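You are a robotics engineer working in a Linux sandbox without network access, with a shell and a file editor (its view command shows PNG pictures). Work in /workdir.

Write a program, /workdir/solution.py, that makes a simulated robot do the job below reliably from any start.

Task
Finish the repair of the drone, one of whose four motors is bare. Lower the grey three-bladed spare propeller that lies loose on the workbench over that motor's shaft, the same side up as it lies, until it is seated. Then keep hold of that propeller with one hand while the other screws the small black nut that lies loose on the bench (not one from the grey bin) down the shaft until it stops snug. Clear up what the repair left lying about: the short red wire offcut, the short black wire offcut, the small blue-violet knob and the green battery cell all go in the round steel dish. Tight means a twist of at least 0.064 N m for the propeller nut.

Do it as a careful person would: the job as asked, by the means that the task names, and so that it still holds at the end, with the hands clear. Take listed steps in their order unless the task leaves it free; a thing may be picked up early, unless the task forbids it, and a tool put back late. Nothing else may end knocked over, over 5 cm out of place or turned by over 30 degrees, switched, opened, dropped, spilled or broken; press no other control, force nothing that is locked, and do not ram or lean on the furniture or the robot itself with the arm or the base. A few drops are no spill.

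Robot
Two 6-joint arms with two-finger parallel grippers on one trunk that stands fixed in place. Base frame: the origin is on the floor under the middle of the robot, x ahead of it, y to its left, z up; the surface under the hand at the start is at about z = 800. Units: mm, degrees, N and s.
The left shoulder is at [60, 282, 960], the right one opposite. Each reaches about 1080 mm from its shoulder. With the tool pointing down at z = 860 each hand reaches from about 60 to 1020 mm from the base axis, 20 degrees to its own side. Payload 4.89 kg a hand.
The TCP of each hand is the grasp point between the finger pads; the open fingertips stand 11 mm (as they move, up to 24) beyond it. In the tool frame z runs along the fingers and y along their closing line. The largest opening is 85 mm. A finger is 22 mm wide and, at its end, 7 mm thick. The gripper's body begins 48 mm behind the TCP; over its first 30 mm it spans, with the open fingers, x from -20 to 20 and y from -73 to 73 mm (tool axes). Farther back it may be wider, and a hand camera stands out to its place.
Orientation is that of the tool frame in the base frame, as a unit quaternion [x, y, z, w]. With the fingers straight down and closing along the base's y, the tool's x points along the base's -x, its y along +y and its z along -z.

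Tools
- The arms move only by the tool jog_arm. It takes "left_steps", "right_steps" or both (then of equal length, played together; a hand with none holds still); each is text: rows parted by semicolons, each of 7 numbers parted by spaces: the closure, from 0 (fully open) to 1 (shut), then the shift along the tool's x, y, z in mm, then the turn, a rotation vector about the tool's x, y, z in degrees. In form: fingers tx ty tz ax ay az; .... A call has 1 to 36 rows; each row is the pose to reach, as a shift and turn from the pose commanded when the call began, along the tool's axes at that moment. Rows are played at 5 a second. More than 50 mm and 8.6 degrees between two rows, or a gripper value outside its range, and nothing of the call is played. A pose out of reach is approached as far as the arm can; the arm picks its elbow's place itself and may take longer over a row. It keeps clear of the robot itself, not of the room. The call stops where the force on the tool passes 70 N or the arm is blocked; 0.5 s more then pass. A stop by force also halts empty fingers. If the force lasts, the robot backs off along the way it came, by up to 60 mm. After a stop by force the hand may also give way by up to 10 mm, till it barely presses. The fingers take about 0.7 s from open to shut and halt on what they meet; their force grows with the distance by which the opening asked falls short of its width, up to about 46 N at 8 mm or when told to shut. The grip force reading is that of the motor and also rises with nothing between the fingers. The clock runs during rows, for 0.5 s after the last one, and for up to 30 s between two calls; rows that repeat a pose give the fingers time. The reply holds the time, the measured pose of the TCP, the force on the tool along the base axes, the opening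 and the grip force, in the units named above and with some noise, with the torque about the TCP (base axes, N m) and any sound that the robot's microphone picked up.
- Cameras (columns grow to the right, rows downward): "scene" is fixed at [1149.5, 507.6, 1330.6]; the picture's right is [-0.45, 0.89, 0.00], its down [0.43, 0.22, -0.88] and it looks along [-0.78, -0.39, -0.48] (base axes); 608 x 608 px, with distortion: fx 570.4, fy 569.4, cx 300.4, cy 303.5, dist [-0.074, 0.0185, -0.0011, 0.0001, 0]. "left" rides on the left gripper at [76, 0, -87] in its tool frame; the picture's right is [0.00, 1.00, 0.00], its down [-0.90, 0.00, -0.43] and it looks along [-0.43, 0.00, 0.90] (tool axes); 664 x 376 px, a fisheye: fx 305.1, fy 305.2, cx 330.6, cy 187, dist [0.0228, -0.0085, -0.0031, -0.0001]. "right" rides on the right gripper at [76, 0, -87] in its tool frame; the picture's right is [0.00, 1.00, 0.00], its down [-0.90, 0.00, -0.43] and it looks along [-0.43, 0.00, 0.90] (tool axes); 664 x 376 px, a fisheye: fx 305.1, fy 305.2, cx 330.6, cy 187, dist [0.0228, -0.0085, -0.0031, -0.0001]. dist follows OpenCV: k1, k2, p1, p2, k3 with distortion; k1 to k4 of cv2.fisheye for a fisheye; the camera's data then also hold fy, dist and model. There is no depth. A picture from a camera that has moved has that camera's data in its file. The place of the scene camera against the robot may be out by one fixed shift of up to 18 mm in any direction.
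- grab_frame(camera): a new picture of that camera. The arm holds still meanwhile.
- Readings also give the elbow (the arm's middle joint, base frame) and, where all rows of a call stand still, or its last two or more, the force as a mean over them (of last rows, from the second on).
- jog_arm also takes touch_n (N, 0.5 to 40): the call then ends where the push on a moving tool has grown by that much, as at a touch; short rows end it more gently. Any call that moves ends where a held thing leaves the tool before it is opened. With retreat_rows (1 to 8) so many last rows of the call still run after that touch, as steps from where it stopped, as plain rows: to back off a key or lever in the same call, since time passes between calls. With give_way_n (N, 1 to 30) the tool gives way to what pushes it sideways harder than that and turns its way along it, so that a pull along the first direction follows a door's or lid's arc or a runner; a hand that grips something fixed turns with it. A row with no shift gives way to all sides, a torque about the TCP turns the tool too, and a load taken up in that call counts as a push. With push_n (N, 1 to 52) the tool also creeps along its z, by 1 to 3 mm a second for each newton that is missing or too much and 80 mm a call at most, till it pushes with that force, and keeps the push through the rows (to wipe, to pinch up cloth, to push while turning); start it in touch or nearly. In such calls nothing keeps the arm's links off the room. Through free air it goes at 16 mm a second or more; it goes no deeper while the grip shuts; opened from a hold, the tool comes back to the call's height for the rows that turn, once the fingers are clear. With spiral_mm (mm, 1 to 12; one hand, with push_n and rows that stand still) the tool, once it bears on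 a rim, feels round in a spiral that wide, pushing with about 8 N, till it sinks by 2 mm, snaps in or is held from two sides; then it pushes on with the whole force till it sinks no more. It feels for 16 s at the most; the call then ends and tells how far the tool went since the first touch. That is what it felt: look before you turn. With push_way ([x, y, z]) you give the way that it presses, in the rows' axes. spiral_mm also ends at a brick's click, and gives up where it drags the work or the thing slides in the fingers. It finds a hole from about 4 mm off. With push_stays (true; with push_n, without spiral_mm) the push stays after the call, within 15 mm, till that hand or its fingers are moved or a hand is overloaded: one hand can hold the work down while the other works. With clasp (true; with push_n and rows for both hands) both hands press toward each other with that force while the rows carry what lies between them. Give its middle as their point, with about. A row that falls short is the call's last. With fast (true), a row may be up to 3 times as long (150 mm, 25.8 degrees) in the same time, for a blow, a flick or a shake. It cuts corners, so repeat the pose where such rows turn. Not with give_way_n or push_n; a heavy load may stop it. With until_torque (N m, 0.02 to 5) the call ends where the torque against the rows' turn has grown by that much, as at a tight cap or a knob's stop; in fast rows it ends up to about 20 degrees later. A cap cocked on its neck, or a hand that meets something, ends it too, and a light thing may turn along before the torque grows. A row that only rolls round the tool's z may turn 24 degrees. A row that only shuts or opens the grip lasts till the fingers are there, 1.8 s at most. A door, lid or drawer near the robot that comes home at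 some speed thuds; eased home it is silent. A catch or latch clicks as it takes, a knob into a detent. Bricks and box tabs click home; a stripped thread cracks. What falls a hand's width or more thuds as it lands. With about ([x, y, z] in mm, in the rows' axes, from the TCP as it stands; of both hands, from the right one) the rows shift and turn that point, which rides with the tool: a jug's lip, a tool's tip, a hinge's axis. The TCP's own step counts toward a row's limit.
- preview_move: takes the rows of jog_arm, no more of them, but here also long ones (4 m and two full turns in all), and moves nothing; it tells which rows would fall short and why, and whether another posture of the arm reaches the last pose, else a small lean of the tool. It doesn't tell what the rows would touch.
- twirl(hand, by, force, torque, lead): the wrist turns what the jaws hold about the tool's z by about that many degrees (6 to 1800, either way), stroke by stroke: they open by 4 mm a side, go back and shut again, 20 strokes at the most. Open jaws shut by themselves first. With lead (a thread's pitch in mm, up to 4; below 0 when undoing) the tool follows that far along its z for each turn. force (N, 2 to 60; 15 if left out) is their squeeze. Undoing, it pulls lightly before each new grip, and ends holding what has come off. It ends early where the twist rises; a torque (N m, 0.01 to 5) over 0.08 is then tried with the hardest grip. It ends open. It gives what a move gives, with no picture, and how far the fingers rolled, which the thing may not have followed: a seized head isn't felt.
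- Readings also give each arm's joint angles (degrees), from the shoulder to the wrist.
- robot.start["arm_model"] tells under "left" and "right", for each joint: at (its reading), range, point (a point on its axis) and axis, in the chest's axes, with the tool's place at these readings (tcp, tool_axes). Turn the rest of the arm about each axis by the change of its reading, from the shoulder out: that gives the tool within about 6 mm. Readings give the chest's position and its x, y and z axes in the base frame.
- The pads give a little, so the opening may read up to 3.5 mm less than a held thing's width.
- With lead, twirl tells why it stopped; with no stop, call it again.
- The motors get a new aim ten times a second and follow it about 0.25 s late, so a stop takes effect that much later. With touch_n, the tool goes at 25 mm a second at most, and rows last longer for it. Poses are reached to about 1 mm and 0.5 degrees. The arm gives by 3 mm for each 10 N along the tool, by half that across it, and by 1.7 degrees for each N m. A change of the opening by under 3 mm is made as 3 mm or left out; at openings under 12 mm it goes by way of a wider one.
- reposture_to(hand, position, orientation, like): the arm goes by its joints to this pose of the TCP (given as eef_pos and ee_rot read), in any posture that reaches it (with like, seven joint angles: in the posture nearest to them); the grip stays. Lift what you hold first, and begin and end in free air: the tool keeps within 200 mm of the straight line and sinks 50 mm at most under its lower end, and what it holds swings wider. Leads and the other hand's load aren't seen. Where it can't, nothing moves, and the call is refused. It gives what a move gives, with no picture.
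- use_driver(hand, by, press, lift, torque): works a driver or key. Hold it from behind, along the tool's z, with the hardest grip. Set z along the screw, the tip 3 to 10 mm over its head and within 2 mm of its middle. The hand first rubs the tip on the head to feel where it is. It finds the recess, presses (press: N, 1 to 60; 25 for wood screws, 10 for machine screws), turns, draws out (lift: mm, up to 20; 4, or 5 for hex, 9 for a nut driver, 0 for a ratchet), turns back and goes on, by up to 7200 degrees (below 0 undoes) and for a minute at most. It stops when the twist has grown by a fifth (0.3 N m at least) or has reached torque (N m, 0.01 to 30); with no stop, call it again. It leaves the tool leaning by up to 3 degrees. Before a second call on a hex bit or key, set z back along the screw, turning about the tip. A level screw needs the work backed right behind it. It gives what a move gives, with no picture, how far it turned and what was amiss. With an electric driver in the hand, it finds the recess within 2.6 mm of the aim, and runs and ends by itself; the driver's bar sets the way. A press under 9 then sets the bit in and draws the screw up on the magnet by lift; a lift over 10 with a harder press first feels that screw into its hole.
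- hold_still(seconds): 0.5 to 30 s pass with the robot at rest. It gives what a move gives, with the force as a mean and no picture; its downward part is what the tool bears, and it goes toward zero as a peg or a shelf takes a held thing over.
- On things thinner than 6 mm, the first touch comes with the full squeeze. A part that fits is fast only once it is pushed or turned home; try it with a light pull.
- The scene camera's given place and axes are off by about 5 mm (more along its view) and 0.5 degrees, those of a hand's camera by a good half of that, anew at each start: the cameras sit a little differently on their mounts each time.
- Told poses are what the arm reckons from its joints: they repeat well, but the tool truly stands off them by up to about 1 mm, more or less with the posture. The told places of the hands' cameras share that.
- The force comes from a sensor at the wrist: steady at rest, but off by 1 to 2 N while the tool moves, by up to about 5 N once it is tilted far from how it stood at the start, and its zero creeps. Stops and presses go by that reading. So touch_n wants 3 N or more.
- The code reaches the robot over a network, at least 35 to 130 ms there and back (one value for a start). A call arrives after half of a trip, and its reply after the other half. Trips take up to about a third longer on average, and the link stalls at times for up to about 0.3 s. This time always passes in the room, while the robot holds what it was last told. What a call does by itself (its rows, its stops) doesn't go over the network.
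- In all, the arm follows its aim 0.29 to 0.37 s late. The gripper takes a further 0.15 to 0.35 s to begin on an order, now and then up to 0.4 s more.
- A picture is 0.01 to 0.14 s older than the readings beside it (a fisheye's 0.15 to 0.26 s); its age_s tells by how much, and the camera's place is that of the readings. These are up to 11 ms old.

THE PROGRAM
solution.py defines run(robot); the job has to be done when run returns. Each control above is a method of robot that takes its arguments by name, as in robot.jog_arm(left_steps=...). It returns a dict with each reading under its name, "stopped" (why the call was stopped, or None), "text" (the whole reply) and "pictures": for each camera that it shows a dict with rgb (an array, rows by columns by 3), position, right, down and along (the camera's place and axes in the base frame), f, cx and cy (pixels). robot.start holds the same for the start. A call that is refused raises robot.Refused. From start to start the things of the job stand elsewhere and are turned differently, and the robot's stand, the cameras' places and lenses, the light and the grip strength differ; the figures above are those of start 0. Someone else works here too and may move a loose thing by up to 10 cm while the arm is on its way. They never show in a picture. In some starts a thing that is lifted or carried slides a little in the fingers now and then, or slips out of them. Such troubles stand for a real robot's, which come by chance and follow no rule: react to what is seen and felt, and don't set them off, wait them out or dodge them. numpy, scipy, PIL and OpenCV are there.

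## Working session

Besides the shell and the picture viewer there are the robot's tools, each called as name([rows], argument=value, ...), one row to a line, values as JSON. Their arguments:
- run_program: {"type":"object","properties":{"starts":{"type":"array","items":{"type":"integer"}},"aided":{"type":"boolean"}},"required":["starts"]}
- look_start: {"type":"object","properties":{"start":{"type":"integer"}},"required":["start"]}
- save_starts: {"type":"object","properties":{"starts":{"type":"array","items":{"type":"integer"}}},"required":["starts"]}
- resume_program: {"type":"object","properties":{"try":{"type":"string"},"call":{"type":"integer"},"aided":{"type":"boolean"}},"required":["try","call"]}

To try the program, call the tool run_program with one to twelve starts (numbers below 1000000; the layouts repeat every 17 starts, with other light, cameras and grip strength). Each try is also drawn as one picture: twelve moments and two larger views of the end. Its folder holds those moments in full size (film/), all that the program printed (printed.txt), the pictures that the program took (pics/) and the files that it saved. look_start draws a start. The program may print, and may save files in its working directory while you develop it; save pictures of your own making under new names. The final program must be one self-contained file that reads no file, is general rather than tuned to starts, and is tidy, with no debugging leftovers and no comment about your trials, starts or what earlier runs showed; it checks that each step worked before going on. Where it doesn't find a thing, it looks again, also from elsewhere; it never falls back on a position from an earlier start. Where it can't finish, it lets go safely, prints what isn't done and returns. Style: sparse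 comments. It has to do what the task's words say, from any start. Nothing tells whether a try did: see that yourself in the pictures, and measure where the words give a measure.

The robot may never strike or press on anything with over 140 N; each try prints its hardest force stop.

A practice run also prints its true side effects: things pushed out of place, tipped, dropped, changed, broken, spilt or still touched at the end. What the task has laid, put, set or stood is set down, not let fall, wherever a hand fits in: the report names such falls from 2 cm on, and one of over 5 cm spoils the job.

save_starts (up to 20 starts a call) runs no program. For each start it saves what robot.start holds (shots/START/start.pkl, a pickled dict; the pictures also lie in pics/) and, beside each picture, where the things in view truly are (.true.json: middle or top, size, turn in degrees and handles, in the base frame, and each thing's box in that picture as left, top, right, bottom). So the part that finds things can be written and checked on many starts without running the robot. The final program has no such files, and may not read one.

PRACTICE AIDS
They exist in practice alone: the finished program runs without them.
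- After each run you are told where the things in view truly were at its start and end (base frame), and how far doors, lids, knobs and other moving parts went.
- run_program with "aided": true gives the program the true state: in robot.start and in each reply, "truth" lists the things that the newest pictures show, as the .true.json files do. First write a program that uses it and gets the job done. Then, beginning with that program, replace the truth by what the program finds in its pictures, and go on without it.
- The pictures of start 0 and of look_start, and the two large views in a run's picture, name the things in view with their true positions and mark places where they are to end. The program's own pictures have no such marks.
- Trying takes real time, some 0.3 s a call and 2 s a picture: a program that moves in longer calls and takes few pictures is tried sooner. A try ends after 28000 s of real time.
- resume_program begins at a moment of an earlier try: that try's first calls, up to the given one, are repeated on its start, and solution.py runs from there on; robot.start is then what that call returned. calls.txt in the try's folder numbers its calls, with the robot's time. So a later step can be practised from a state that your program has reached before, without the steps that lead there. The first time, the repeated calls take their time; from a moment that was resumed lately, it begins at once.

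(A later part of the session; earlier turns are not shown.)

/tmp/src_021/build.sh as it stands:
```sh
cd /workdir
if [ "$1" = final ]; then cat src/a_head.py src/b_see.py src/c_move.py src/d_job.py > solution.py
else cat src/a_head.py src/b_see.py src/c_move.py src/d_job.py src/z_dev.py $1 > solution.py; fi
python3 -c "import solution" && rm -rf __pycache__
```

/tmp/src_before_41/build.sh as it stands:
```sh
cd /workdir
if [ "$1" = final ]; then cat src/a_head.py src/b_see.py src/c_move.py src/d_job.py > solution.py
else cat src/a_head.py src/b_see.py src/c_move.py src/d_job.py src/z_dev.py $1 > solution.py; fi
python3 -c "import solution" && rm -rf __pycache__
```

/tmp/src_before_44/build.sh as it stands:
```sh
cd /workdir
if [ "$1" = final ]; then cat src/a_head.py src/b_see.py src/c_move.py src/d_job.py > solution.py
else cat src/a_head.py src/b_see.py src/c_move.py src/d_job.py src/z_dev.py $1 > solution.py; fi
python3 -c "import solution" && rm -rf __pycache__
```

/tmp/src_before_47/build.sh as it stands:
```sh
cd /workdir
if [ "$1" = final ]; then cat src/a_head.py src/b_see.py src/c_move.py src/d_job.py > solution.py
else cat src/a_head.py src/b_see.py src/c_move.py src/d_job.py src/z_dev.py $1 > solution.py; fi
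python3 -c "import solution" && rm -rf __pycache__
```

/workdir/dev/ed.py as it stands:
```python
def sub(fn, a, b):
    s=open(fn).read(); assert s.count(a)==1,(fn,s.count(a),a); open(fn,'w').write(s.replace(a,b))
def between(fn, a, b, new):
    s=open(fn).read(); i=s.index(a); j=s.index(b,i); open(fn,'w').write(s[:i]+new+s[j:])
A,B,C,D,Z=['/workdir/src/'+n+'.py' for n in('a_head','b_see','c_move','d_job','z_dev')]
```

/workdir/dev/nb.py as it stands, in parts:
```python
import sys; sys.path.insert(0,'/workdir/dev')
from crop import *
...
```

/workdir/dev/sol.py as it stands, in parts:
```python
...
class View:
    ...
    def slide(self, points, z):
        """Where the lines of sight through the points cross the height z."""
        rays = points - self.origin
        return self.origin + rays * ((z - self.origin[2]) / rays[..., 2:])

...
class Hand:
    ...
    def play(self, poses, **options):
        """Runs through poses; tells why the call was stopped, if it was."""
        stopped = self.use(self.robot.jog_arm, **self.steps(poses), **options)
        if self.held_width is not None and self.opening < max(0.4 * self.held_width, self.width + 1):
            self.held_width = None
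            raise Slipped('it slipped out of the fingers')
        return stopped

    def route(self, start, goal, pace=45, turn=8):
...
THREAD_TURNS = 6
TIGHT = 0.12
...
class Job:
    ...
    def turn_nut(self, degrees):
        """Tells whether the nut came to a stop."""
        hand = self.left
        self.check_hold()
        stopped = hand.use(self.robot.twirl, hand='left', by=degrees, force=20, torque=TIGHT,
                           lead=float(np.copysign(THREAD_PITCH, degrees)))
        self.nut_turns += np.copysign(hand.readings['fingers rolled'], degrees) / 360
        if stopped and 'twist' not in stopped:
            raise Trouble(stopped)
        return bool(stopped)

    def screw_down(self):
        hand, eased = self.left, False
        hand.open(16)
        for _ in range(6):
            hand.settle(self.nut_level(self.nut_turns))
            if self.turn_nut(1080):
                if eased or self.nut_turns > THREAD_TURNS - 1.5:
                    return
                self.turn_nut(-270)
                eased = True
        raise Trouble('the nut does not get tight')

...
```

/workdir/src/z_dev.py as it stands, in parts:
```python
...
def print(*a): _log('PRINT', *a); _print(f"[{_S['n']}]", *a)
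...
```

```bash
cd /workdir && cat > /tmp/p.py <<'EOF'
import sys; sys.path.insert(0,'/workdir/dev')
from ed import *
sub(D, '"""Tells whether the nut came to a stop."""', '"""Tells how the nut came to a stop, if it did."""')
sub(D, "        return bool(stopped)\n", "        return stopped\n")
sub(D, """            if self.turn_nut(1080):
                if eased or self.nut_turns > THREAD_TURNS - 1.5:
                    return
""", """            stopped = self.turn_nut(1080)
            if stopped:
                if eased or self.nut_turns > THREAD_TURNS - 1.5:
                    print(f'The nut is down after {self.nut_turns:.1f} turns; {stopped} ({TIGHT} N m).')
                    return
""")
sub(B, "((z - self.origin[2]) / rays[..., 2:])", "((z - self.origin[2]) / np.minimum(rays[..., 2:], -1e-3))")
EOF
python3 /tmp/p.py && sh src/build.sh final && cp solution.py dev/sol.py && diff runs/051_start500/solution.py solution.py; grep -n "\.slide(" solution.py | cut -c1-150
```

```text
102c102
<         return self.origin + rays * ((z - self.origin[2]) / rays[..., 2:])
---
>         return self.origin + rays * ((z - self.origin[2]) / np.minimum(rays[..., 2:], -1e-3))
1158c1158
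<         """Tells whether the nut came to a stop."""
---
>         """Tells how the nut came to a stop, if it did."""
1166c1166
<         return bool(stopped)
---
>         return stopped
1173c1173,1174
<             if self.turn_nut(1080):
---
>             stopped = self.turn_nut(1080)
>             if stopped:
1174a1176
>                     print(f'The nut is down after {self.nut_turns:.1f} turns; {stopped} ({TIGHT} N m).')
152:        cells = (self.slide(points, BENCH)[..., :2] - self.centre[:2] + self.half) / self.step
158:        return self.slide(at_height(self.centre[:2] - self.half + np.asarray(cell) * self.step, BENCH), z)
331:            error = (view.slide(bodies, middle[2]) @ around.T).max(1) - outline
1224:            middle = view.slide(at_height(self.dish, DISH_FLOOR + kind.height), BENCH) - view.centre
```

run_program(starts=[512,513,514,515,516,517,518,519,520,521,522,523])

```text
start 512: the program ran to its end; ended at 619 s after 291 calls; force stops 0; side effects: none; picture: runs/052_start512/film.png
truly, at the start (base frame, mm): drone motor middle [752.0, 27.0, 859.0], turned to 0.0 degrees (shut 0.0, open 360.0); clockwise spare propeller middle [417.0, 424.0, 805.0], turned -28.0 degrees; lithium cell middle [451.0, -89.0, 809.0], turned -116.0 degrees; steel parts dish middle [479.0, -269.0, 815.0], turned -122.0 degrees; control knob middle [524.0, -134.0, 810.0], turned -32.0 degrees; wire offcut middle [536.0, 38.0, 802.0], turned 123.0 degrees; wire offcut middle [641.0, -132.0, 802.0], turned 155.0 degrees; pitch stick middle [688.0, 314.0, 861.0], turned to 0.0 degrees (shut -28.0, open 28.0); radio power switch middle [684.0, 364.0, 846.0], slid to -0.0 (shut 0.0, open 8.0); propeller nut middle [701.0, -160.0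, 879.0], turned 180.0 degrees; anticlockwise propeller middle [692.0, -147.0, 873.0], turned 180.0 degrees; glass fuse middle [596.0, 250.0, 802.0], turned -90.0 degrees; throttle stick middle [676.0, 406.0, 858.0], turned to -28.0 degrees (shut -28.0, open 28.0); test probe middle [716.0, 171.0, 805.0], turned 174.0 degrees; deep kit box catch middle [635.0, -304.0, 854.0], turned to 90.0 degrees (shut 0.0, open 90.0); radio transmitter middle [690.0, 360.0, 821.0], turned -90.0 degrees
truly, at the end (base frame, mm): drone motor middle [750.0, 26.0, 859.0], turned to -0.9 degrees (shut 0.0, open 360.0); clockwise spare propeller middle [742.0, 40.0, 873.0], turned -175.0 degrees; lithium cell middle [509.0, -271.0, 823.0], turned 180.0 degrees; steel parts dish middle [479.0, -269.0, 815.0], turned -122.0 degrees; control knob middle [450.0, -271.0, 824.0], turned -74.0 degrees; wire offcut middle [476.0, -241.0, 816.0], turned 79.0 degrees; wire offcut middle [476.0, -288.0, 816.0], turned 100.0 degrees; deep kit box catch middle [601.0, -385.0, 854.0], turned to 90.0 degrees (shut 0.0, open 90.0); servo plug middle [616.0, -388.0, 857.0], turned 167.0 degrees; servo lead middle [663.0, -436.0, 863.0]; plastic cell tub middle [585.0, 575.0, 818.0], turned -176.0 degrees; supply power button middle [540.0, -646.0, 829.0], slid to -0.0 (shut 0.0, open 3.0); voltage knob middle [483.0, -728.0, 884.0], turned to 0.0 degrees (shut 0.0, open 270.0); throttle stick middle [676.0, 406.0, 858.0], turned to -28.0 degrees (shut -28.0, open 28.0); deep kit box catch middle [635.0, -304.0, 854.0], turned to 90.0 degrees (shut 0.0, open 90.0); output button middle [521.0, -679.0, 829.0], slid to -0.0 (shut 0.0, open 3.0)
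truly, parts that move: drone motor turns from 0 (shut) to 360 (open) degrees: 0 at the start, -1.7 to 0 on the way, -0.9 at the end; pitch stick turns from -28 (shut) to 28 (open) degrees: 0 at the start, 0 to 0 on the way, 0 at the end; radio power switch slides from 0 (shut) to 8 (open) mm: -0 at the start, -0 to -0 on the way, -0 at the end; throttle stick turns from -28 (shut) to 28 (open) degrees: -28 at the start, -28 to -28 on the way, -28 at the end; deep kit box catch turns from 0 (shut) to 90 (open) degrees: 90 at the start, 90 to 90 on the way, 90 at the end; arming switch turns from 0 (shut) to 40 (open) degrees: -0 at the start, -0 to -0 on the way, -0 at the end; deep kit box catch turns from 0 (shut) to 90 (open) degrees: 90 at the start, 90 to 90 on the way, 90 at the end; supply power button slides from 0 (shut) to 3 (open) mm: -0 at the start, -0 to -0 on the way, -0 at the end
The nut is down after 6.0 turns; the twist at the wrist rose to the torque asked for (0.12 N m).
put the knob in the dish: it has been moved

start 513: the program ran to its end; ended at 597 s after 267 calls; force stops 0; side effects: none; picture: runs/052_start513/film.png
truly, at the start (base frame, mm): drone motor middle [752.0, -23.0, 859.0], turned to 0.0 degrees (shut 0.0, open 360.0); clockwise spare propeller middle [381.0, 274.0, 805.0], turned -97.0 degrees; lithium cell middle [434.0, -119.0, 809.0], turned 165.0 degrees; steel parts dish middle [478.0, -317.0, 815.0], turned -34.0 degrees; control knob middle [554.0, -132.0, 810.0], turned -177.0 degrees; wire offcut middle [525.0, -80.0, 802.0], turned 8.0 degrees; wire offcut middle [593.0, -220.0, 802.0], turned -91.0 degrees; pitch stick middle [688.0, 264.0, 861.0], turned to 0.0 degrees (shut -28.0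, open 28.0); glass fuse middle [596.0, 200.0, 802.0], turned -90.0 degrees; test probe middle [716.0, 121.0, 805.0], turned 174.0 degrees; test probe middle [706.0, 65.0, 805.0], turned 177.0 degrees; radio power switch middle [684.0, 314.0, 846.0], slid to -0.0 (shut 0.0, open 8.0); propeller nut middle [701.0, -210.0, 879.0], turned 180.0 degrees; anticlockwise propeller middle [692.0, -197.0, 873.0], turned 180.0 degrees; deep kit box catch middle [635.0, -354.0, 854.0], turned to 90.0 degrees (shut 0.0, open 90.0); masking tape middle [490.0, 120.0, 812.0], turned 180.0 degrees
truly, at the end (base frame, mm): drone motor middle [753.0, -22.0, 859.0], turned to -8.4 degrees (shut 0.0, open 360.0); clockwise spare propeller middle [746.0, -8.0, 873.0], turned -178.0 degrees; lithium cell middle [514.0, -317.0, 823.0], turned 0.0 degrees; steel parts dish middle [478.0, -317.0, 815.0], turned -34.0 degrees; control knob middle [448.0, -316.0, 824.0], turned 142.0 degrees; wire offcut middle [472.0, -293.0, 816.0], turned 79.0 degrees; wire offcut middle [468.0, -340.0, 816.0], turned -101.0 degrees; deep kit box catch middle [601.0, -435.0, 854.0], turned to 90.0 degrees (shut 0.0, open 90.0); servo plug middle [616.0, -438.0, 857.0], turned 167.0 degrees; plastic cell tub middle [585.0, 525.0, 818.0], turned -176.0 degrees; deep kit box catch middle [635.0, -354.0, 854.0], turned to 90.0 degrees (shut 0.0, open 90.0); servo lead middle [663.0, -486.0, 863.0]; joystick module middle [662.0, -394.0, 851.0], turned 67.0 degrees; thumb stick middle [675.0, -400.0, 851.0], turned to -0.0 degrees (shut -25.0, open 25.0); throttle stick middle [676.0, 356.0, 858.0], turned to -28.0 degrees (shut -28.0, open 28.0); servo middle [693.0, -489.0, 851.0], turned 173.0 degrees
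truly, parts that move: drone motor turns from 0 (shut) to 360 (open) degrees: 0 at the start, -8.4 to 0 on the way, -8.4 at the end; pitch stick turns from -28 (shut) to 28 (open) degrees: 0 at the start, 0 to 0 on the way, 0 at the end; radio power switch slides from 0 (shut) to 8 (open) mm: -0 at the start, -0 to -0 on the way, -0 at the end; deep kit box catch turns from 0 (shut) to 90 (open) degrees: 90 at the start, 90 to 90 on the way, 90 at the end; throttle stick turns from -28 (shut) to 28 (open) degrees: -28 at the start, -28 to -28 on the way, -28 at the end; deep kit box catch turns from 0 (shut) to 90 (open) degrees: 90 at the start, 90 to 90 on the way, 90 at the end; deep kit box catch turns from 0 (shut) to 90 (open) degrees: 90 at the start, 90 to 90 on the way, 90 at the end; thumb stick turns from -25 (shut) to 25 (open) degrees: -0 at the start, -0 to -0 on the way, -0 at the end
The nut is down after 6.0 turns; the twist at the wrist rose to the torque asked for (0.12 N m).

start 514: the program ran to its end; ended at 601 s after 268 calls; force stops 0; side effects: none; picture: runs/052_start514/film.png
truly, at the start (base frame, mm): drone motor middle [702.0, -23.0, 859.0], turned to 0.0 degrees (shut 0.0, open 360.0); clockwise spare propeller middle [312.0, 356.0, 805.0], turned 143.0 degrees; lithium cell middle [324.0, -94.0, 809.0], turned -18.0 degrees; steel parts dish middle [381.0, -343.0, 815.0], turned -124.0 degrees; control knob middle [419.0, -186.0, 810.0], turned -125.0 degrees; wire offcut middle [392.0, -64.0, 802.0], turned 76.0 degrees; wire offcut middle [485.0, -212.0, 802.0], turned 80.0 degrees; pitch stick middle [638.0, 264.0, 861.0], turned to 0.0 degrees (shut -28.0, open 28.0); test probe middle [666.0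, 121.0, 805.0], turned 174.0 degrees; test probe middle [656.0, 65.0, 805.0], turned 177.0 degrees; radio power switch middle [634.0, 314.0, 846.0], slid to -0.0 (shut 0.0, open 8.0); glass fuse middle [546.0, 200.0, 802.0], turned -90.0 degrees; radio transmitter middle [640.0, 310.0, 821.0], turned -90.0 degrees; throttle stick middle [626.0, 356.0, 858.0], turned to -28.0 degrees (shut -28.0, open 28.0); deep kit box catch middle [585.0, -354.0, 854.0], turned to 90.0 degrees (shut 0.0, open 90.0); red test lead middle [772.0, 227.0, 805.0]
truly, at the end (base frame, mm): drone motor middle [701.0, -23.0, 859.0], turned to 2.0 degrees (shut 0.0, open 360.0); clockwise spare propeller middle [691.0, -36.0, 873.0], turned -59.0 degrees; lithium cell middle [409.0, -341.0, 823.0], turned 180.0 degrees; steel parts dish middle [381.0, -343.0, 815.0], turned -124.0 degrees; control knob middle [353.0, -343.0, 824.0], turned -175.0 degrees; wire offcut middle [374.0, -319.0, 816.0], turned -79.0 degrees; wire offcut middle [378.0, -365.0, 816.0], turned 102.0 degrees; deep kit box catch middle [551.0, -435.0, 854.0], turned to 90.0 degrees (shut 0.0, open 90.0); servo plug middle [566.0, -438.0, 857.0], turned 167.0 degrees; servo lead middle [613.0, -486.0, 863.0]; plastic cell tub middle [535.0, 525.0, 818.0], turned -176.0 degrees; deep kit box catch middle [585.0, -354.0, 854.0], turned to 90.0 degrees (shut 0.0, open 90.0); joystick module middle [612.0, -394.0, 851.0], turned 67.0 degrees; thumb stick middle [625.0, -400.0, 851.0], turned to -0.0 degrees (shut -25.0, open 25.0); throttle stick middle [626.0, 356.0, 858.0], turned to -28.0 degrees (shut -28.0, open 28.0); servo middle [643.0, -489.0, 851.0], turned 173.0 degrees
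truly, parts that move: drone motor turns from 0 (shut) to 360 (open) degrees: 0 at the start, 0 to 2 on the way, 2 at the end; pitch stick turns from -28 (shut) to 28 (open) degrees: 0 at the start, 0 to 0 on the way, 0 at the end; radio power switch slides from 0 (shut) to 8 (open) mm: -0 at the start, -0 to -0 on the way, -0 at the end; throttle stick turns from -28 (shut) to 28 (open) degrees: -28 at the start, -28 to -28 on the way, -28 at the end; deep kit box catch turns from 0 (shut) to 90 (open) degrees: 90 at the start, 90 to 90 on the way, 90 at the end; deep kit box catch turns from 0 (shut) to 90 (open) degrees: 90 at the start, 90 to 90 on the way, 90 at the end; deep kit box catch turns from 0 (shut) to 90 (open) degrees: 90 at the start, 90 to 90 on the way, 90 at the end; servo horn turns from -90 (shut) to 90 (open) degrees: -0 at the start, -0 to -0 on the way, -0 at the end
The nut is down after 5.9 turns; the twist at the wrist rose to the torque asked for (0.12 N m).

start 515: the program ran to its end; ended at 576 s after 270 calls; force stops 0; side effects: none; picture: runs/052_start515/film.png
truly, at the start (base frame, mm): drone motor middle [702.0, 77.0, 859.0], turned to 0.0 degrees (shut 0.0, open 360.0); clockwise spare propeller middle [421.0, 389.0, 805.0], turned 169.0 degrees; lithium cell middle [302.0, -89.0, 809.0], turned -28.0 degrees; steel parts dish middle [382.0, -226.0, 815.0], turned -53.0 degrees; control knob middle [407.0, 14.0, 810.0], turned -27.0 degrees; wire offcut middle [492.0, 31.0, 802.0], turned -81.0 degrees; wire offcut middle [568.0, -61.0, 802.0], turned -134.0 degrees; pitch stick middle [638.0, 364.0, 861.0], turned to 0.0 degrees (shut -28.0, open 28.0); propeller nut middle [651.0, -110.0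, 879.0], turned 180.0 degrees; anticlockwise propeller middle [642.0, -97.0, 873.0], turned 180.0 degrees; radio power switch middle [634.0, 414.0, 846.0], slid to -0.0 (shut 0.0, open 8.0); throttle stick middle [626.0, 456.0, 858.0], turned to -28.0 degrees (shut -28.0, open 28.0); deep kit box catch middle [585.0, -254.0, 854.0], turned to 90.0 degrees (shut 0.0, open 90.0); black battery lead middle [773.0, -118.0, 915.0]; red battery lead middle [776.0, -125.0, 913.0]; drone motor middle [651.0, -110.0, 859.0], turned to -0.0 degrees (shut 0.0, open 360.0)
truly, at the end (base frame, mm): drone motor middle [702.0, 77.0, 859.0], turned to 3.0 degrees (shut 0.0, open 360.0); clockwise spare propeller middle [693.0, 90.0, 873.0], turned -170.0 degrees; lithium cell middle [416.0, -223.0, 823.0], turned 0.0 degrees; steel parts dish middle [382.0, -226.0, 815.0], turned -53.0 degrees; control knob middle [354.0, -226.0, 824.0], turned -64.0 degrees; wire offcut middle [374.0, -201.0, 816.0], turned -81.0 degrees; wire offcut middle [374.0, -246.0, 816.0], turned -102.0 degrees; deep kit box catch middle [551.0, -335.0, 854.0], turned to 90.0 degrees (shut 0.0, open 90.0); servo plug middle [566.0, -338.0, 857.0], turned 167.0 degrees; supply power button middle [490.0, -596.0, 829.0], slid to -0.0 (shut 0.0, open 3.0); voltage knob middle [433.0, -678.0, 884.0], turned to 0.0 degrees (shut 0.0, open 270.0); servo lead middle [613.0, -386.0, 863.0]; output button middle [471.0, -629.0, 829.0], slid to -0.0 (shut 0.0, open 3.0); throttle stick middle [626.0, 456.0, 858.0], turned to -28.0 degrees (shut -28.0, open 28.0); radio power switch middle [634.0, 414.0, 846.0], slid to 0.0 (shut 0.0, open 8.0); bench power supply middle [511.0, -670.0, 864.0], turned -120.0 degrees
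truly, parts that move: drone motor turns from 0 (shut) to 360 (open) degrees: 0 at the start, -0.2 to 3.3 on the way, 3 at the end; pitch stick turns from -28 (shut) to 28 (open) degrees: 0 at the start, 0 to 0 on the way, -0 at the end; radio power switch slides from 0 (shut) to 8 (open) mm: -0 at the start, -0 to -0 on the way, 0 at the end; throttle stick turns from -28 (shut) to 28 (open) degrees: -28 at the start, -28 to -28 on the way, -28 at the end; deep kit box catch turns from 0 (shut) to 90 (open) degrees: 90 at the start, 90 to 90 on the way, 90 at the end; drone motor turns from 0 (shut) to 360 (open) degrees: -0 at the start, -0 to -0 on the way, 0 at the end; drone motor turns from 0 (shut) to 360 (open) degrees: 0 at the start, 0 to 3.3 on the way, 3 at the end; supply power button slides from 0 (shut) to 3 (open) mm: -0 at the start, -0 to -0 on the way, -0 at the end
The nut is down after 6.0 turns; the twist at the wrist rose to the torque asked for (0.12 N m).

start 516: the program ran to its end; ended at 599 s after 266 calls; force stops 0; side effects: none; picture: runs/052_start516/film.png
truly, at the start (base frame, mm): drone motor middle [752.0, 27.0, 859.0], turned to 0.0 degrees (shut 0.0, open 360.0); clockwise spare propeller middle [482.0, 403.0, 805.0], turned 145.0 degrees; lithium cell middle [412.0, -44.0, 809.0], turned -48.0 degrees; steel parts dish middle [496.0, -175.0, 815.0], turned -172.0 degrees; control knob middle [495.0, -71.0, 810.0], turned -171.0 degrees; wire offcut middle [536.0, 64.0, 802.0], turned -89.0 degrees; wire offcut middle [568.0, -59.0, 802.0], turned -43.0 degrees; propeller nut middle [701.0, -160.0, 879.0], turned 180.0 degrees; anticlockwise propeller middle [692.0, -147.0, 873.0], turned 180.0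 degrees; drone motor middle [701.0, -160.0, 859.0], turned to -0.0 degrees (shut 0.0, open 360.0); masking tape middle [490.0, 170.0, 812.0], turned 180.0 degrees; deep kit box catch middle [635.0, -304.0, 854.0], turned to 90.0 degrees (shut 0.0, open 90.0); pitch stick middle [688.0, 314.0, 861.0], turned to 0.0 degrees (shut -28.0, open 28.0); glass fuse middle [596.0, 250.0, 802.0], turned -90.0 degrees; black battery lead middle [823.0, -168.0, 915.0]; drone battery plug middle [811.0, -167.0, 897.0], turned 166.0 degrees
truly, at the end (base frame, mm): drone motor middle [752.0, 28.0, 859.0], turned to 157.7 degrees (shut 0.0, open 360.0); clockwise spare propeller middle [743.0, 15.0, 873.0], turned -57.0 degrees; lithium cell middle [508.0, -176.0, 823.0], turned 0.0 degrees; steel parts dish middle [496.0, -175.0, 815.0], turned -172.0 degrees; control knob middle [469.0, -178.0, 824.0], turned 158.0 degrees; wire offcut middle [491.0, -156.0, 816.0], turned 80.0 degrees; wire offcut middle [492.0, -201.0, 816.0], turned 102.0 degrees; deep kit box catch middle [601.0, -385.0, 854.0], turned to 90.0 degrees (shut 0.0, open 90.0); servo plug middle [616.0, -388.0, 857.0], turned 167.0 degrees; servo lead middle [663.0, -436.0, 863.0]; plastic cell tub middle [585.0, 575.0, 818.0], turned -176.0 degrees; supply power button middle [540.0, -646.0, 829.0], slid to -0.0 (shut 0.0, open 3.0); voltage knob middle [483.0, -728.0, 884.0], turned to 0.0 degrees (shut 0.0, open 270.0); throttle stick middle [676.0, 406.0, 858.0], turned to -28.0 degrees (shut -28.0, open 28.0); deep kit box catch middle [635.0, -304.0, 854.0], turned to 90.0 degrees (shut 0.0, open 90.0); output button middle [521.0, -679.0, 829.0], slid to -0.0 (shut 0.0, open 3.0)
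truly, parts that move: drone motor turns from 0 (shut) to 360 (open) degrees: 0 at the start, -1.8 to 158.4 on the way, 158.4 at the end; drone motor turns from 0 (shut) to 360 (open) degrees: -0 at the start, -0 to -0 on the way, 0 at the end; deep kit box catch turns from 0 (shut) to 90 (open) degrees: 90 at the start, 90 to 90 on the way, 90 at the end; pitch stick turns from -28 (shut) to 28 (open) degrees: 0 at the start, 0 to 0 on the way, 0 at the end; drone motor turns from 0 (shut) to 360 (open) degrees: 0 at the start, 0 to 158 on the way, 157.7 at the end; deep kit box catch turns from 0 (shut) to 90 (open) degrees: 90 at the start, 90 to 90 on the way, 90 at the end; supply power button slides from 0 (shut) to 3 (open) mm: -0 at the start, -0 to -0 on the way, -0 at the end; voltage knob turns from 0 (shut) to 270 (open) degrees: 0 at the start, 0 to 0 on the way, 0 at the end
The nut is down after 6.3 turns; the twist at the wrist rose to the torque asked for (0.12 N m).

start 517: the program ran to its end; ended at 1051 s after 769 calls; force stops 0; side effects: none; picture: runs/052_start517/film.png
truly, at the start (base frame, mm): drone motor middle [802.0, 27.0, 859.0], turned to 0.0 degrees (shut 0.0, open 360.0); clockwise spare propeller middle [522.0, 399.0, 805.0], turned 60.0 degrees; lithium cell middle [417.0, -82.0, 809.0], turned -99.0 degrees; steel parts dish middle [519.0, -254.0, 815.0], turned 23.0 degrees; control knob middle [553.0, -43.0, 810.0], turned -17.0 degrees; wire offcut middle [582.0, 64.0, 802.0], turned 123.0 degrees; wire offcut middle [691.0, -144.0, 802.0], turned -19.0 degrees; masking tape middle [540.0, 170.0, 812.0], turned 180.0 degrees; glass fuse middle [646.0, 250.0, 802.0], turned -90.0 degrees;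 pitch stick middle [738.0, 314.0, 861.0], turned to 0.0 degrees (shut -28.0, open 28.0); deep kit box catch middle [685.0, -304.0, 854.0], turned to 90.0 degrees (shut 0.0, open 90.0); propeller nut middle [620.0, 0.0, 803.0], turned 180.0 degrees; propeller nut middle [751.0, -160.0, 879.0], turned 180.0 degrees; deep kit box catch middle [651.0, -385.0, 854.0], turned to 90.0 degrees (shut 0.0, open 90.0); anticlockwise propeller middle [742.0, -147.0, 873.0], turned 180.0 degrees; servo plug middle [666.0, -388.0, 857.0], turned 167.0 degrees
truly, at the end (base frame, mm): drone motor middle [799.0, 27.0, 859.0], turned to -28.5 degrees (shut 0.0, open 360.0); clockwise spare propeller middle [790.0, 13.0, 873.0], turned -59.0 degrees; lithium cell middle [538.0, -252.0, 823.0], turned -180.0 degrees; steel parts dish middle [516.0, -253.0, 815.0], turned 22.0 degrees; control knob middle [485.0, -252.0, 824.0], turned -71.0 degrees; wire offcut middle [483.0, -199.0, 802.0], turned -138.0 degrees; wire offcut middle [511.0, -274.0, 816.0], turned -97.0 degrees; deep kit box catch middle [651.0, -385.0, 854.0], turned to 90.0 degrees (shut 0.0, open 90.0); servo plug middle [666.0, -388.0, 857.0], turned 167.0 degrees; voltage knob middle [533.0, -728.0, 884.0], turned to 0.0 degrees (shut 0.0, open 270.0); marker pen middle [380.0, -710.0, 809.0], turned -100.0 degrees; plastic cell tub middle [635.0, 575.0, 818.0], turned -176.0 degrees; output button middle [571.0, -679.0, 829.0], slid to -0.0 (shut 0.0, open 3.0); servo lead middle [713.0, -436.0, 863.0]; nut driver middle [480.0, 681.0, 812.0], turned -90.0 degrees; deep kit box catch middle [685.0, -304.0, 854.0], turned to 90.0 degrees (shut 0.0, open 90.0)
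truly, parts that move: drone motor turns from 0 (shut) to 360 (open) degrees: 0 at the start, -28.5 to 0 on the way, -28.5 at the end; pitch stick turns from -28 (shut) to 28 (open) degrees: 0 at the start, 0 to 0 on the way, 0 at the end; deep kit box catch turns from 0 (shut) to 90 (open) degrees: 90 at the start, 90 to 90 on the way, 90 at the end; deep kit box catch turns from 0 (shut) to 90 (open) degrees: 90 at the start, 90 to 90 on the way, 90 at the end; deep kit box catch turns from 0 (shut) to 90 (open) degrees: 90 at the start, 90 to 90 on the way, 90 at the end; radio power switch slides from 0 (shut) to 8 (open) mm: -0 at the start, -0 to -0 on the way, -0 at the end; voltage knob turns from 0 (shut) to 270 (open) degrees: 0 at the start, 0 to 0 on the way, 0 at the end; supply power button slides from 0 (shut) to 3 (open) mm: -0 at the start, -0 to -0 on the way, -0 at the end
The nut is down after 5.9 turns; the twist at the wrist rose to the torque asked for (0.12 N m).
put the red wire in the dish: it slipped out of the fingers
put the red wire in the dish: the right hand did not get there (stopped in row 10 (right hand): the force on the tool changed by as much as was asked; the commanded pose now lies on the row's line, as far along as the tool got)
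put the red wire in the dish: the right hand did not get there (stopped in row 10 (right hand): the force on the tool changed by as much as was asked; the commanded pose now lies on the row's line, as far along as the tool got)
put the red wire in the dish: it is nowhere to be seen
put the red wire in the dish: it is nowhere to be seen
put the red wire in the dish: it is nowhere to be seen
put the red wire in the dish: it is nowhere to be seen
put the red wire in the dish: it is nowhere to be seen
put the red wire in the dish: it is nowhere to be seen
put the red wire in the dish: it is nowhere to be seen
NOT DONE: put the red wire in the dish

start 518: the program ran to its end; ended at 574 s after 262 calls; force stops 0; side effects: none; picture: runs/052_start518/film.png
truly, at the start (base frame, mm): drone motor middle [752.0, 77.0, 859.0], turned to 0.0 degrees (shut 0.0, open 360.0); clockwise spare propeller middle [446.0, 407.0, 805.0], turned 25.0 degrees; lithium cell middle [358.0, -2.0, 809.0], turned -62.0 degrees; steel parts dish middle [447.0, -132.0, 815.0], turned -35.0 degrees; control knob middle [552.0, 20.0, 810.0], turned -145.0 degrees; wire offcut middle [437.0, 127.0, 802.0], turned 154.0 degrees; wire offcut middle [635.0, -7.0, 802.0], turned 48.0 degrees; propeller nut middle [701.0, -110.0, 879.0], turned 180.0 degrees; anticlockwise propeller middle [692.0, -97.0, 873.0], turned 180.0 degrees; drone motor middle [701.0, -110.0, 859.0], turned to -0.0 degrees (shut 0.0, open 360.0); pitch stick middle [688.0, 364.0, 861.0], turned to 0.0 degrees (shut -28.0, open 28.0); throttle stick middle [676.0, 456.0, 858.0], turned to -28.0 degrees (shut -28.0, open 28.0); deep kit box catch middle [635.0, -254.0, 854.0], turned to 90.0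 degrees (shut 0.0, open 90.0); radio power switch middle [684.0, 414.0, 846.0], slid to -0.0 (shut 0.0, open 8.0); black battery lead middle [823.0, -118.0, 915.0]; drone battery plug middle [811.0, -117.0, 897.0], turned 166.0 degrees
truly, at the end (base frame, mm): drone motor middle [752.0, 78.0, 859.0], turned to 4.8 degrees (shut 0.0, open 360.0); clockwise spare propeller middle [744.0, 92.0, 873.0], turned -176.0 degrees; lithium cell middle [471.0, -133.0, 823.0], turned 0.0 degrees; steel parts dish middle [447.0, -132.0, 815.0], turned -35.0 degrees; control knob middle [420.0, -134.0, 824.0], turned 132.0 degrees; wire offcut middle [443.0, -111.0, 816.0], turned 79.0 degrees; wire offcut middle [440.0, -157.0, 816.0], turned -101.0 degrees; voltage knob middle [483.0, -678.0, 884.0], turned to 0.0 degrees (shut 0.0, open 270.0); supply power button middle [540.0, -596.0, 829.0], slid to -0.0 (shut 0.0, open 3.0); deep kit box catch middle [601.0, -335.0, 854.0], turned to 90.0 degrees (shut 0.0, open 90.0); servo plug middle [616.0, -338.0, 857.0], turned 167.0 degrees; output button middle [521.0, -629.0, 829.0], slid to -0.0 (shut 0.0, open 3.0); servo lead middle [663.0, -386.0, 863.0]; marker pen middle [330.0, -660.0, 809.0], turned -100.0 degrees; bench power supply middle [561.0, -670.0, 864.0], turned -120.0 degrees; throttle stick middle [676.0, 456.0, 858.0], turned to -28.0 degrees (shut -28.0, open 28.0)
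truly, parts that move: drone motor turns from 0 (shut) to 360 (open) degrees: 0 at the start, -0.6 to 5.5 on the way, 5 at the end; drone motor turns from 0 (shut) to 360 (open) degrees: -0 at the start, -0 to -0 on the way, 0 at the end; pitch stick turns from -28 (shut) to 28 (open) degrees: 0 at the start, 0 to 0 on the way, 0 at the end; throttle stick turns from -28 (shut) to 28 (open) degrees: -28 at the start, -28 to -28 on the way, -28 at the end; deep kit box catch turns from 0 (shut) to 90 (open) degrees: 90 at the start, 90 to 90 on the way, 90 at the end; radio power switch slides from 0 (shut) to 8 (open) mm: -0 at the start, -0 to -0 on the way, -0 at the end; drone motor turns from 0 (shut) to 360 (open) degrees: 0 at the start, 0 to 4.8 on the way, 4.8 at the end; arming switch turns from 0 (shut) to 40 (open) degrees: -0 at the start, -0 to -0 on the way, -0 at the end
The nut is down after 6.0 turns; the twist at the wrist rose to the torque asked for (0.12 N m).

start 519: the program ran to its end; ended at 591 s after 277 calls; force stops 0; side effects: none; picture: runs/052_start519/film.png
truly, at the start (base frame, mm): drone motor middle [702.0, -23.0, 859.0], turned to 0.0 degrees (shut 0.0, open 360.0); clockwise spare propeller middle [348.0, 300.0, 805.0], turned -59.0 degrees; lithium cell middle [393.0, -114.0, 809.0], turned -74.0 degrees; steel parts dish middle [432.0, -298.0, 815.0], turned 149.0 degrees; control knob middle [453.0, -179.0, 810.0], turned -148.0 degrees; wire offcut middle [445.0, -61.0, 802.0], turned -166.0 degrees; wire offcut middle [484.0, -96.0, 802.0], turned 165.0 degrees; deep kit box catch middle [585.0, -354.0, 854.0], turned to 90.0 degrees (shut 0.0, open 90.0); propeller nut middle [651.0,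 -210.0, 879.0], turned 180.0 degrees; anticlockwise propeller middle [642.0, -197.0, 873.0], turned 180.0 degrees; joystick module middle [612.0, -394.0, 851.0], turned 67.0 degrees; thumb stick middle [625.0, -400.0, 851.0], turned to -0.0 degrees (shut -25.0, open 25.0); black battery lead middle [773.0, -218.0, 915.0]; red battery lead middle [775.0, -225.0, 913.0]; buzzer middle [655.0, -386.0, 846.0], turned 170.0 degrees; drone battery plug middle [761.0, -217.0, 897.0], turned 166.0 degrees
truly, at the end (base frame, mm): drone motor middle [702.0, -23.0, 859.0], turned to 0.9 degrees (shut 0.0, open 360.0); clockwise spare propeller middle [695.0, -8.0, 873.0], turned -177.0 degrees; lithium cell middle [462.0, -300.0, 823.0], turned 180.0 degrees; steel parts dish middle [432.0, -298.0, 815.0], turned 149.0 degrees; control knob middle [402.0, -298.0, 824.0], turned 136.0 degrees; wire offcut middle [426.0, -277.0, 816.0], turned 79.0 degrees; wire offcut middle [426.0, -322.0, 816.0], turned 101.0 degrees; deep kit box catch middle [551.0, -435.0, 854.0], turned to 90.0 degrees (shut 0.0, open 90.0); servo plug middle [566.0, -438.0, 857.0], turned 167.0 degrees; plastic cell tub middle [535.0, 525.0, 818.0], turned -176.0 degrees; servo lead middle [613.0, -486.0, 863.0]; deep kit box catch middle [585.0, -354.0, 854.0], turned to 90.0 degrees (shut 0.0, open 90.0); joystick module middle [612.0, -394.0, 851.0], turned 67.0 degrees; servo horn middle [637.0, -491.0, 866.0], turned to -0.0 degrees (shut -90.0, open 90.0); thumb stick middle [625.0, -400.0, 851.0], turned to -0.0 degrees (shut -25.0, open 25.0); throttle stick middle [626.0, 356.0, 858.0], turned to -28.0 degrees (shut -28.0, open 28.0)
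truly, parts that move: drone motor turns from 0 (shut) to 360 (open) degrees: 0 at the start, 0 to 0.9 on the way, 0.9 at the end; deep kit box catch turns from 0 (shut) to 90 (open) degrees: 90 at the start, 90 to 90 on the way, 90 at the end; thumb stick turns from -25 (shut) to 25 (open) degrees: -0 at the start, -0 to -0 on the way, -0 at the end; deep kit box catch turns from 0 (shut) to 90 (open) degrees: 90 at the start, 90 to 90 on the way, 90 at the end; pitch stick turns from -28 (shut) to 28 (open) degrees: 0 at the start, 0 to 0 on the way, 0 at the end; deep kit box catch turns from 0 (shut) to 90 (open) degrees: 90 at the start, 90 to 90 on the way, 90 at the end; servo horn turns from -90 (shut) to 90 (open) degrees: -0 at the start, -0 to -0 on the way, -0 at the end; throttle stick turns from -28 (shut) to 28 (open) degrees: -28 at the start, -28 to -28 on the way, -28 at the end
The nut is down after 6.1 turns; the twist at the wrist rose to the torque asked for (0.12 N m).

start 520: the program ran to its end; ended at 618 s after 285 calls; force stops 0; side effects: none; picture: runs/052_start520/film.png
truly, at the start (base frame, mm): drone motor middle [752.0, 27.0, 859.0], turned to 0.0 degrees (shut 0.0, open 360.0); clockwise spare propeller middle [382.0, 385.0, 805.0], turned -139.0 degrees; lithium cell middle [300.0, -107.0, 809.0], turned -94.0 degrees; steel parts dish middle [409.0, -256.0, 815.0], turned -71.0 degrees; control knob middle [415.0, -110.0, 810.0], turned 25.0 degrees; wire offcut middle [508.0, -18.0, 802.0], turned -84.0 degrees; wire offcut middle [570.0, -207.0, 802.0], turned 47.0 degrees; masking tape middle [490.0, 170.0, 812.0], turned 180.0 degrees; pitch stick middle [688.0, 314.0, 861.0], turned to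 0.0 degrees (shut -28.0, open 28.0); propeller nut middle [701.0, -160.0, 879.0], turned 180.0 degrees; deep kit box catch middle [635.0, -304.0, 854.0], turned to 90.0 degrees (shut 0.0, open 90.0); propeller nut middle [570.0, 0.0, 803.0], turned 180.0 degrees; anticlockwise propeller middle [692.0, -147.0, 873.0], turned 180.0 degrees; drone motor middle [701.0, -160.0, 859.0], turned to -0.0 degrees (shut 0.0, open 360.0); test probe middle [706.0, 115.0, 805.0], turned 177.0 degrees; test probe middle [716.0, 171.0, 805.0], turned 174.0 degrees
truly, at the end (base frame, mm): drone motor middle [752.0, 27.0, 859.0], turned to -0.3 degrees (shut 0.0, open 360.0); clockwise spare propeller middle [768.0, 27.0, 873.0], turned 65.0 degrees; lithium cell middle [429.0, -256.0, 823.0], turned -180.0 degrees; steel parts dish middle [409.0, -256.0, 815.0], turned -71.0 degrees; control knob middle [380.0, -256.0, 824.0], turned -22.0 degrees; wire offcut middle [407.0, -228.0, 816.0], turned 78.0 degrees; wire offcut middle [401.0, -278.0, 816.0], turned -101.0 degrees; deep kit box catch middle [601.0, -385.0, 854.0], turned to 90.0 degrees (shut 0.0, open 90.0); servo plug middle [616.0, -388.0, 857.0], turned 167.0 degrees; servo lead middle [663.0, -436.0, 863.0]; supply power button middle [540.0, -646.0, 829.0], slid to -0.0 (shut 0.0, open 3.0); plastic cell tub middle [585.0, 575.0, 818.0], turned -176.0 degrees; voltage knob middle [483.0, -728.0, 884.0], turned to 0.0 degrees (shut 0.0, open 270.0); throttle stick middle [676.0, 406.0, 858.0], turned to -28.0 degrees (shut -28.0, open 28.0); deep kit box catch middle [635.0, -304.0, 854.0], turned to 90.0 degrees (shut 0.0, open 90.0); output button middle [521.0, -679.0, 829.0], slid to -0.0 (shut 0.0, open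 3.0)
truly, parts that move: drone motor turns from 0 (shut) to 360 (open) degrees: 0 at the start, -1.5 to 0 on the way, -0.3 at the end; pitch stick turns from -28 (shut) to 28 (open) degrees: 0 at the start, 0 to 0 on the way, 0 at the end; deep kit box catch turns from 0 (shut) to 90 (open) degrees: 90 at the start, 90 to 90 on the way, 90 at the end; drone motor turns from 0 (shut) to 360 (open) degrees: -0 at the start, -0 to -0 on the way, 0 at the end; drone motor turns from 0 (shut) to 360 (open) degrees: 0 at the start, -0.4 to 0 on the way, -0.3 at the end; radio power switch slides from 0 (shut) to 8 (open) mm: -0 at the start, -0 to -0 on the way, -0 at the end; deep kit box catch turns from 0 (shut) to 90 (open) degrees: 90 at the start, 90 to 90 on the way, 90 at the end; supply power button slides from 0 (shut) to 3 (open) mm: -0 at the start, -0 to -0 on the way, -0 at the end
The nut is down after 5.9 turns; the twist at the wrist rose to the torque asked for (0.12 N m).

start 521: the program ran to its end; ended at 575 s after 263 calls; force stops 0; side effects: none; picture: runs/052_start521/film.png
truly, at the start (base frame, mm): drone motor middle [752.0, 27.0, 859.0], turned to 0.0 degrees (shut 0.0, open 360.0); clockwise spare propeller middle [366.0, 348.0, 805.0], turned 151.0 degrees; lithium cell middle [427.0, -88.0, 809.0], turned -58.0 degrees; steel parts dish middle [498.0, -249.0, 815.0], turned -178.0 degrees; control knob middle [609.0, -26.0, 810.0], turned -72.0 degrees; wire offcut middle [570.0, 58.0, 802.0], turned -172.0 degrees; wire offcut middle [654.0, -70.0, 802.0], turned -86.0 degrees; deep kit box catch middle [635.0, -304.0, 854.0], turned to 90.0 degrees (shut 0.0, open 90.0); thumb stick middle [675.0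, -350.0, 851.0], turned to -0.0 degrees (shut -25.0, open 25.0); buzzer middle [705.0, -336.0, 846.0], turned 170.0 degrees; joystick module middle [662.0, -344.0, 851.0], turned 67.0 degrees; propeller nut middle [701.0, -160.0, 879.0], turned 180.0 degrees; sensor board middle [681.0, -289.0, 833.0], turned -113.0 degrees; relay middle [705.0, -378.0, 846.0], turned 170.0 degrees; membrane keypad middle [737.0, -385.0, 848.0], turned 170.0 degrees; anticlockwise propeller middle [692.0, -147.0, 873.0], turned 180.0 degrees
truly, at the end (base frame, mm): drone motor middle [750.0, 27.0, 859.0], turned to -46.8 degrees (shut 0.0, open 360.0); clockwise spare propeller middle [742.0, 13.0, 873.0], turned -55.0 degrees; lithium cell middle [511.0, -246.0, 823.0], turned 0.0 degrees; steel parts dish middle [498.0, -249.0, 815.0], turned -178.0 degrees; control knob middle [469.0, -246.0, 824.0], turned -115.0 degrees; wire offcut middle [491.0, -224.0, 816.0], turned -78.0 degrees; wire offcut middle [490.0, -268.0, 816.0], turned -100.0 degrees; deep kit box catch middle [601.0, -385.0, 854.0], turned to 90.0 degrees (shut 0.0, open 90.0); servo plug middle [616.0, -388.0, 857.0], turned 167.0 degrees; servo lead middle [663.0, -436.0, 863.0]; supply power button middle [540.0, -646.0, 829.0], slid to -0.0 (shut 0.0, open 3.0); plastic cell tub middle [585.0, 575.0, 818.0], turned -176.0 degrees; voltage knob middle [483.0, -728.0, 884.0], turned to 0.0 degrees (shut 0.0, open 270.0); throttle stick middle [676.0, 406.0, 858.0], turned to -28.0 degrees (shut -28.0, open 28.0); deep kit box catch middle [635.0, -304.0, 854.0], turned to 90.0 degrees (shut 0.0, open 90.0); servo horn middle [687.0, -441.0, 866.0], turned to -0.0 degrees (shut -90.0, open 90.0)
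truly, parts that move: drone motor turns from 0 (shut) to 360 (open) degrees: 0 at the start, -46.8 to 0 on the way, -46.8 at the end; deep kit box catch turns from 0 (shut) to 90 (open) degrees: 90 at the start, 90 to 90 on the way, 90 at the end; thumb stick turns from -25 (shut) to 25 (open) degrees: -0 at the start, -0 to -0 on the way, -0 at the end; pitch stick turns from -28 (shut) to 28 (open) degrees: 0 at the start, 0 to 0 on the way, 0 at the end; throttle stick turns from -28 (shut) to 28 (open) degrees: -28 at the start, -28 to -28 on the way, -28 at the end; radio power switch slides from 0 (shut) to 8 (open) mm: -0 at the start, -0 to -0 on the way, -0 at the end; arming switch turns from 0 (shut) to 40 (open) degrees: -0 at the start, -0 to -0 on the way, -0 at the end; deep kit box catch turns from 0 (shut) to 90 (open) degrees: 90 at the start, 90 to 90 on the way, 90 at the end
The nut is down after 6.0 turns; the twist at the wrist rose to the torque asked for (0.12 N m).

start 522: the program ran to its end; ended at 683 s after 332 calls; force stops 0; side effects: none; picture: runs/052_start522/film.png
truly, at the start (base frame, mm): drone motor middle [702.0, 27.0, 859.0], turned to 0.0 degrees (shut 0.0, open 360.0); clockwise spare propeller middle [372.0, 435.0, 805.0], turned 158.0 degrees; lithium cell middle [309.0, -16.0, 809.0], turned -27.0 degrees; steel parts dish middle [396.0, -252.0, 815.0], turned -165.0 degrees; control knob middle [474.0, -70.0, 810.0], turned 121.0 degrees; wire offcut middle [413.0, 20.0, 802.0], turned -130.0 degrees; wire offcut middle [533.0, -40.0, 802.0], turned 57.0 degrees; pitch stick middle [638.0, 314.0, 861.0], turned to 0.0 degrees (shut -28.0, open 28.0); deep kit box catch middle [585.0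, -304.0, 854.0], turned to 90.0 degrees (shut 0.0, open 90.0); propeller nut middle [651.0, -160.0, 879.0], turned 180.0 degrees; radio power switch middle [634.0, 364.0, 846.0], slid to -0.0 (shut 0.0, open 8.0); throttle stick middle [626.0, 406.0, 858.0], turned to -28.0 degrees (shut -28.0, open 28.0); anticlockwise propeller middle [642.0, -147.0, 873.0], turned 180.0 degrees; arming switch middle [671.0, 422.0, 858.0], turned to -0.0 degrees (shut 0.0, open 40.0); drone motor middle [651.0, -160.0, 859.0], turned to -0.0 degrees (shut 0.0, open 360.0); deep kit box catch middle [551.0, -385.0, 854.0], turned to 90.0 degrees (shut 0.0, open 90.0)
truly, at the end (base frame, mm): drone motor middle [702.0, 28.0, 859.0], turned to -19.3 degrees (shut 0.0, open 360.0); clockwise spare propeller middle [694.0, 14.0, 873.0], turned -55.0 degrees; lithium cell middle [433.0, -252.0, 823.0], turned -180.0 degrees; steel parts dish middle [396.0, -252.0, 815.0], turned -165.0 degrees; control knob middle [368.0, -254.0, 824.0], turned 79.0 degrees; wire offcut middle [390.0, -232.0, 816.0], turned 79.0 degrees; wire offcut middle [391.0, -275.0, 816.0], turned 101.0 degrees; deep kit box catch middle [551.0, -385.0, 854.0], turned to 90.0 degrees (shut 0.0, open 90.0); servo plug middle [566.0, -388.0, 857.0], turned 167.0 degrees; servo lead middle [613.0, -436.0, 863.0]; plastic cell tub middle [535.0, 575.0, 818.0], turned -176.0 degrees; throttle stick middle [631.0, 406.0, 858.0], turned to -28.0 degrees (shut -28.0, open 28.0); deep kit box catch middle [585.0, -304.0, 854.0], turned to 90.0 degrees (shut 0.0, open 90.0); joystick module middle [612.0, -344.0, 851.0], turned 67.0 degrees; supply power button middle [490.0, -646.0, 829.0], slid to -0.0 (shut 0.0, open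 3.0); servo middle [643.0, -439.0, 851.0], turned 173.0 degrees
truly, parts that move: drone motor turns from 0 (shut) to 360 (open) degrees: 0 at the start, -23.2 to 0 on the way, -18.6 at the end; pitch stick turns from -28 (shut) to 28 (open) degrees: 0 at the start, 0 to 0 on the way, 0 at the end; deep kit box catch turns from 0 (shut) to 90 (open) degrees: 90 at the start, 90 to 90 on the way, 90 at the end; radio power switch slides from 0 (shut) to 8 (open) mm: -0 at the start, -0 to -0 on the way, 0 at the end; throttle stick turns from -28 (shut) to 28 (open) degrees: -28 at the start, -28 to -28 on the way, -28 at the end; arming switch turns from 0 (shut) to 40 (open) degrees: -0 at the start, -0 to -0 on the way, -0 at the end; drone motor turns from 0 (shut) to 360 (open) degrees: -0 at the start, -0 to -0 on the way, 0 at the end; deep kit box catch turns from 0 (shut) to 90 (open) degrees: 90 at the start, 90 to 90 on the way, 90 at the end
screw down the nut: it slipped out of the fingers
screw down the nut: something is in the way
The nut is down after 6.0 turns; the twist at the wrist rose to the torque asked for (0.12 N m).

start 523: the program ran to its end; ended at 566 s after 265 calls; force stops 0; side effects: none; picture: runs/052_start523/film.png
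truly, at the start (base frame, mm): drone motor middle [802.0, 27.0, 859.0], turned to 0.0 degrees (shut 0.0, open 360.0); clockwise spare propeller middle [514.0, 403.0, 805.0], turned -54.0 degrees; lithium cell middle [432.0, -88.0, 809.0], turned -129.0 degrees; steel parts dish middle [471.0, -312.0, 815.0], turned 11.0 degrees; control knob middle [572.0, -90.0, 810.0], turned 21.0 degrees; wire offcut middle [451.0, 18.0, 802.0], turned -137.0 degrees; wire offcut middle [647.0, -116.0, 802.0], turned -38.0 degrees; deep kit box catch middle [685.0, -304.0, 854.0], turned to 90.0 degrees (shut 0.0, open 90.0); deep kit box catch middle [651.0, -385.0, 854.0], turned to 90.0 degrees (shut 0.0, open 90.0); servo plug middle [666.0, -388.0, 857.0], turned 167.0 degrees; joystick module middle [712.0, -344.0, 851.0], turned 67.0 degrees; thumb stick middle [725.0, -350.0, 851.0], turned to -0.0 degrees (shut -25.0, open 25.0); propeller nut middle [751.0, -160.0, 879.0], turned 180.0 degrees; anticlockwise propeller middle [742.0, -147.0, 873.0], turned 180.0 degrees; sensor board middle [731.0, -289.0, 833.0], turned -113.0 degrees; buzzer middle [755.0, -336.0, 846.0], turned 170.0 degrees
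truly, at the end (base frame, mm): drone motor middle [802.0, 28.0, 859.0], turned to 3.1 degrees (shut 0.0, open 360.0); clockwise spare propeller middle [792.0, 15.0, 873.0], turned -60.0 degrees; lithium cell middle [477.0, -310.0, 823.0], turned 0.0 degrees; steel parts dish middle [471.0, -312.0, 815.0], turned 11.0 degrees; control knob middle [442.0, -309.0, 824.0], turned -49.0 degrees; wire offcut middle [465.0, -287.0, 816.0], turned 76.0 degrees; wire offcut middle [462.0, -331.0, 816.0], turned -101.0 degrees; deep kit box catch middle [651.0, -385.0, 854.0], turned to 90.0 degrees (shut 0.0, open 90.0); servo plug middle [666.0, -388.0, 857.0], turned 167.0 degrees; voltage knob middle [533.0, -728.0, 884.0], turned to 0.0 degrees (shut 0.0, open 270.0); marker pen middle [380.0, -710.0, 809.0], turned -100.0 degrees; plastic cell tub middle [635.0, 575.0, 818.0], turned -176.0 degrees; output button middle [571.0, -679.0, 829.0], slid to -0.0 (shut 0.0, open 3.0); servo lead middle [713.0, -436.0, 863.0]; nut driver middle [480.0, 681.0, 812.0], turned -90.0 degrees; deep kit box catch middle [685.0, -304.0, 854.0], turned to 90.0 degrees (shut 0.0, open 90.0)
truly, parts that move: drone motor turns from 0 (shut) to 360 (open) degrees: 0 at the start, 0 to 3.2 on the way, 3.1 at the end; deep kit box catch turns from 0 (shut) to 90 (open) degrees: 90 at the start, 90 to 90 on the way, 90 at the end; deep kit box catch turns from 0 (shut) to 90 (open) degrees: 90 at the start, 90 to 90 on the way, 90 at the end; thumb stick turns from -25 (shut) to 25 (open) degrees: -0 at the start, -0 to -0 on the way, -0 at the end; pitch stick turns from -28 (shut) to 28 (open) degrees: 0 at the start, 0 to 0 on the way, 0 at the end; throttle stick turns from -28 (shut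) to 28 (open) degrees: -28 at the start, -28 to -28 on the way, -28 at the end; radio power switch slides from 0 (shut) to 8 (open) mm: -0 at the start, -0 to -0 on the way, -0 at the end; deep kit box catch turns from 0 (shut) to 90 (open) degrees: 90 at the start, 90 to 90 on the way, 90 at the end
The nut is down after 5.9 turns; the twist at the wrist rose to the torque asked for (0.12 N m).
```

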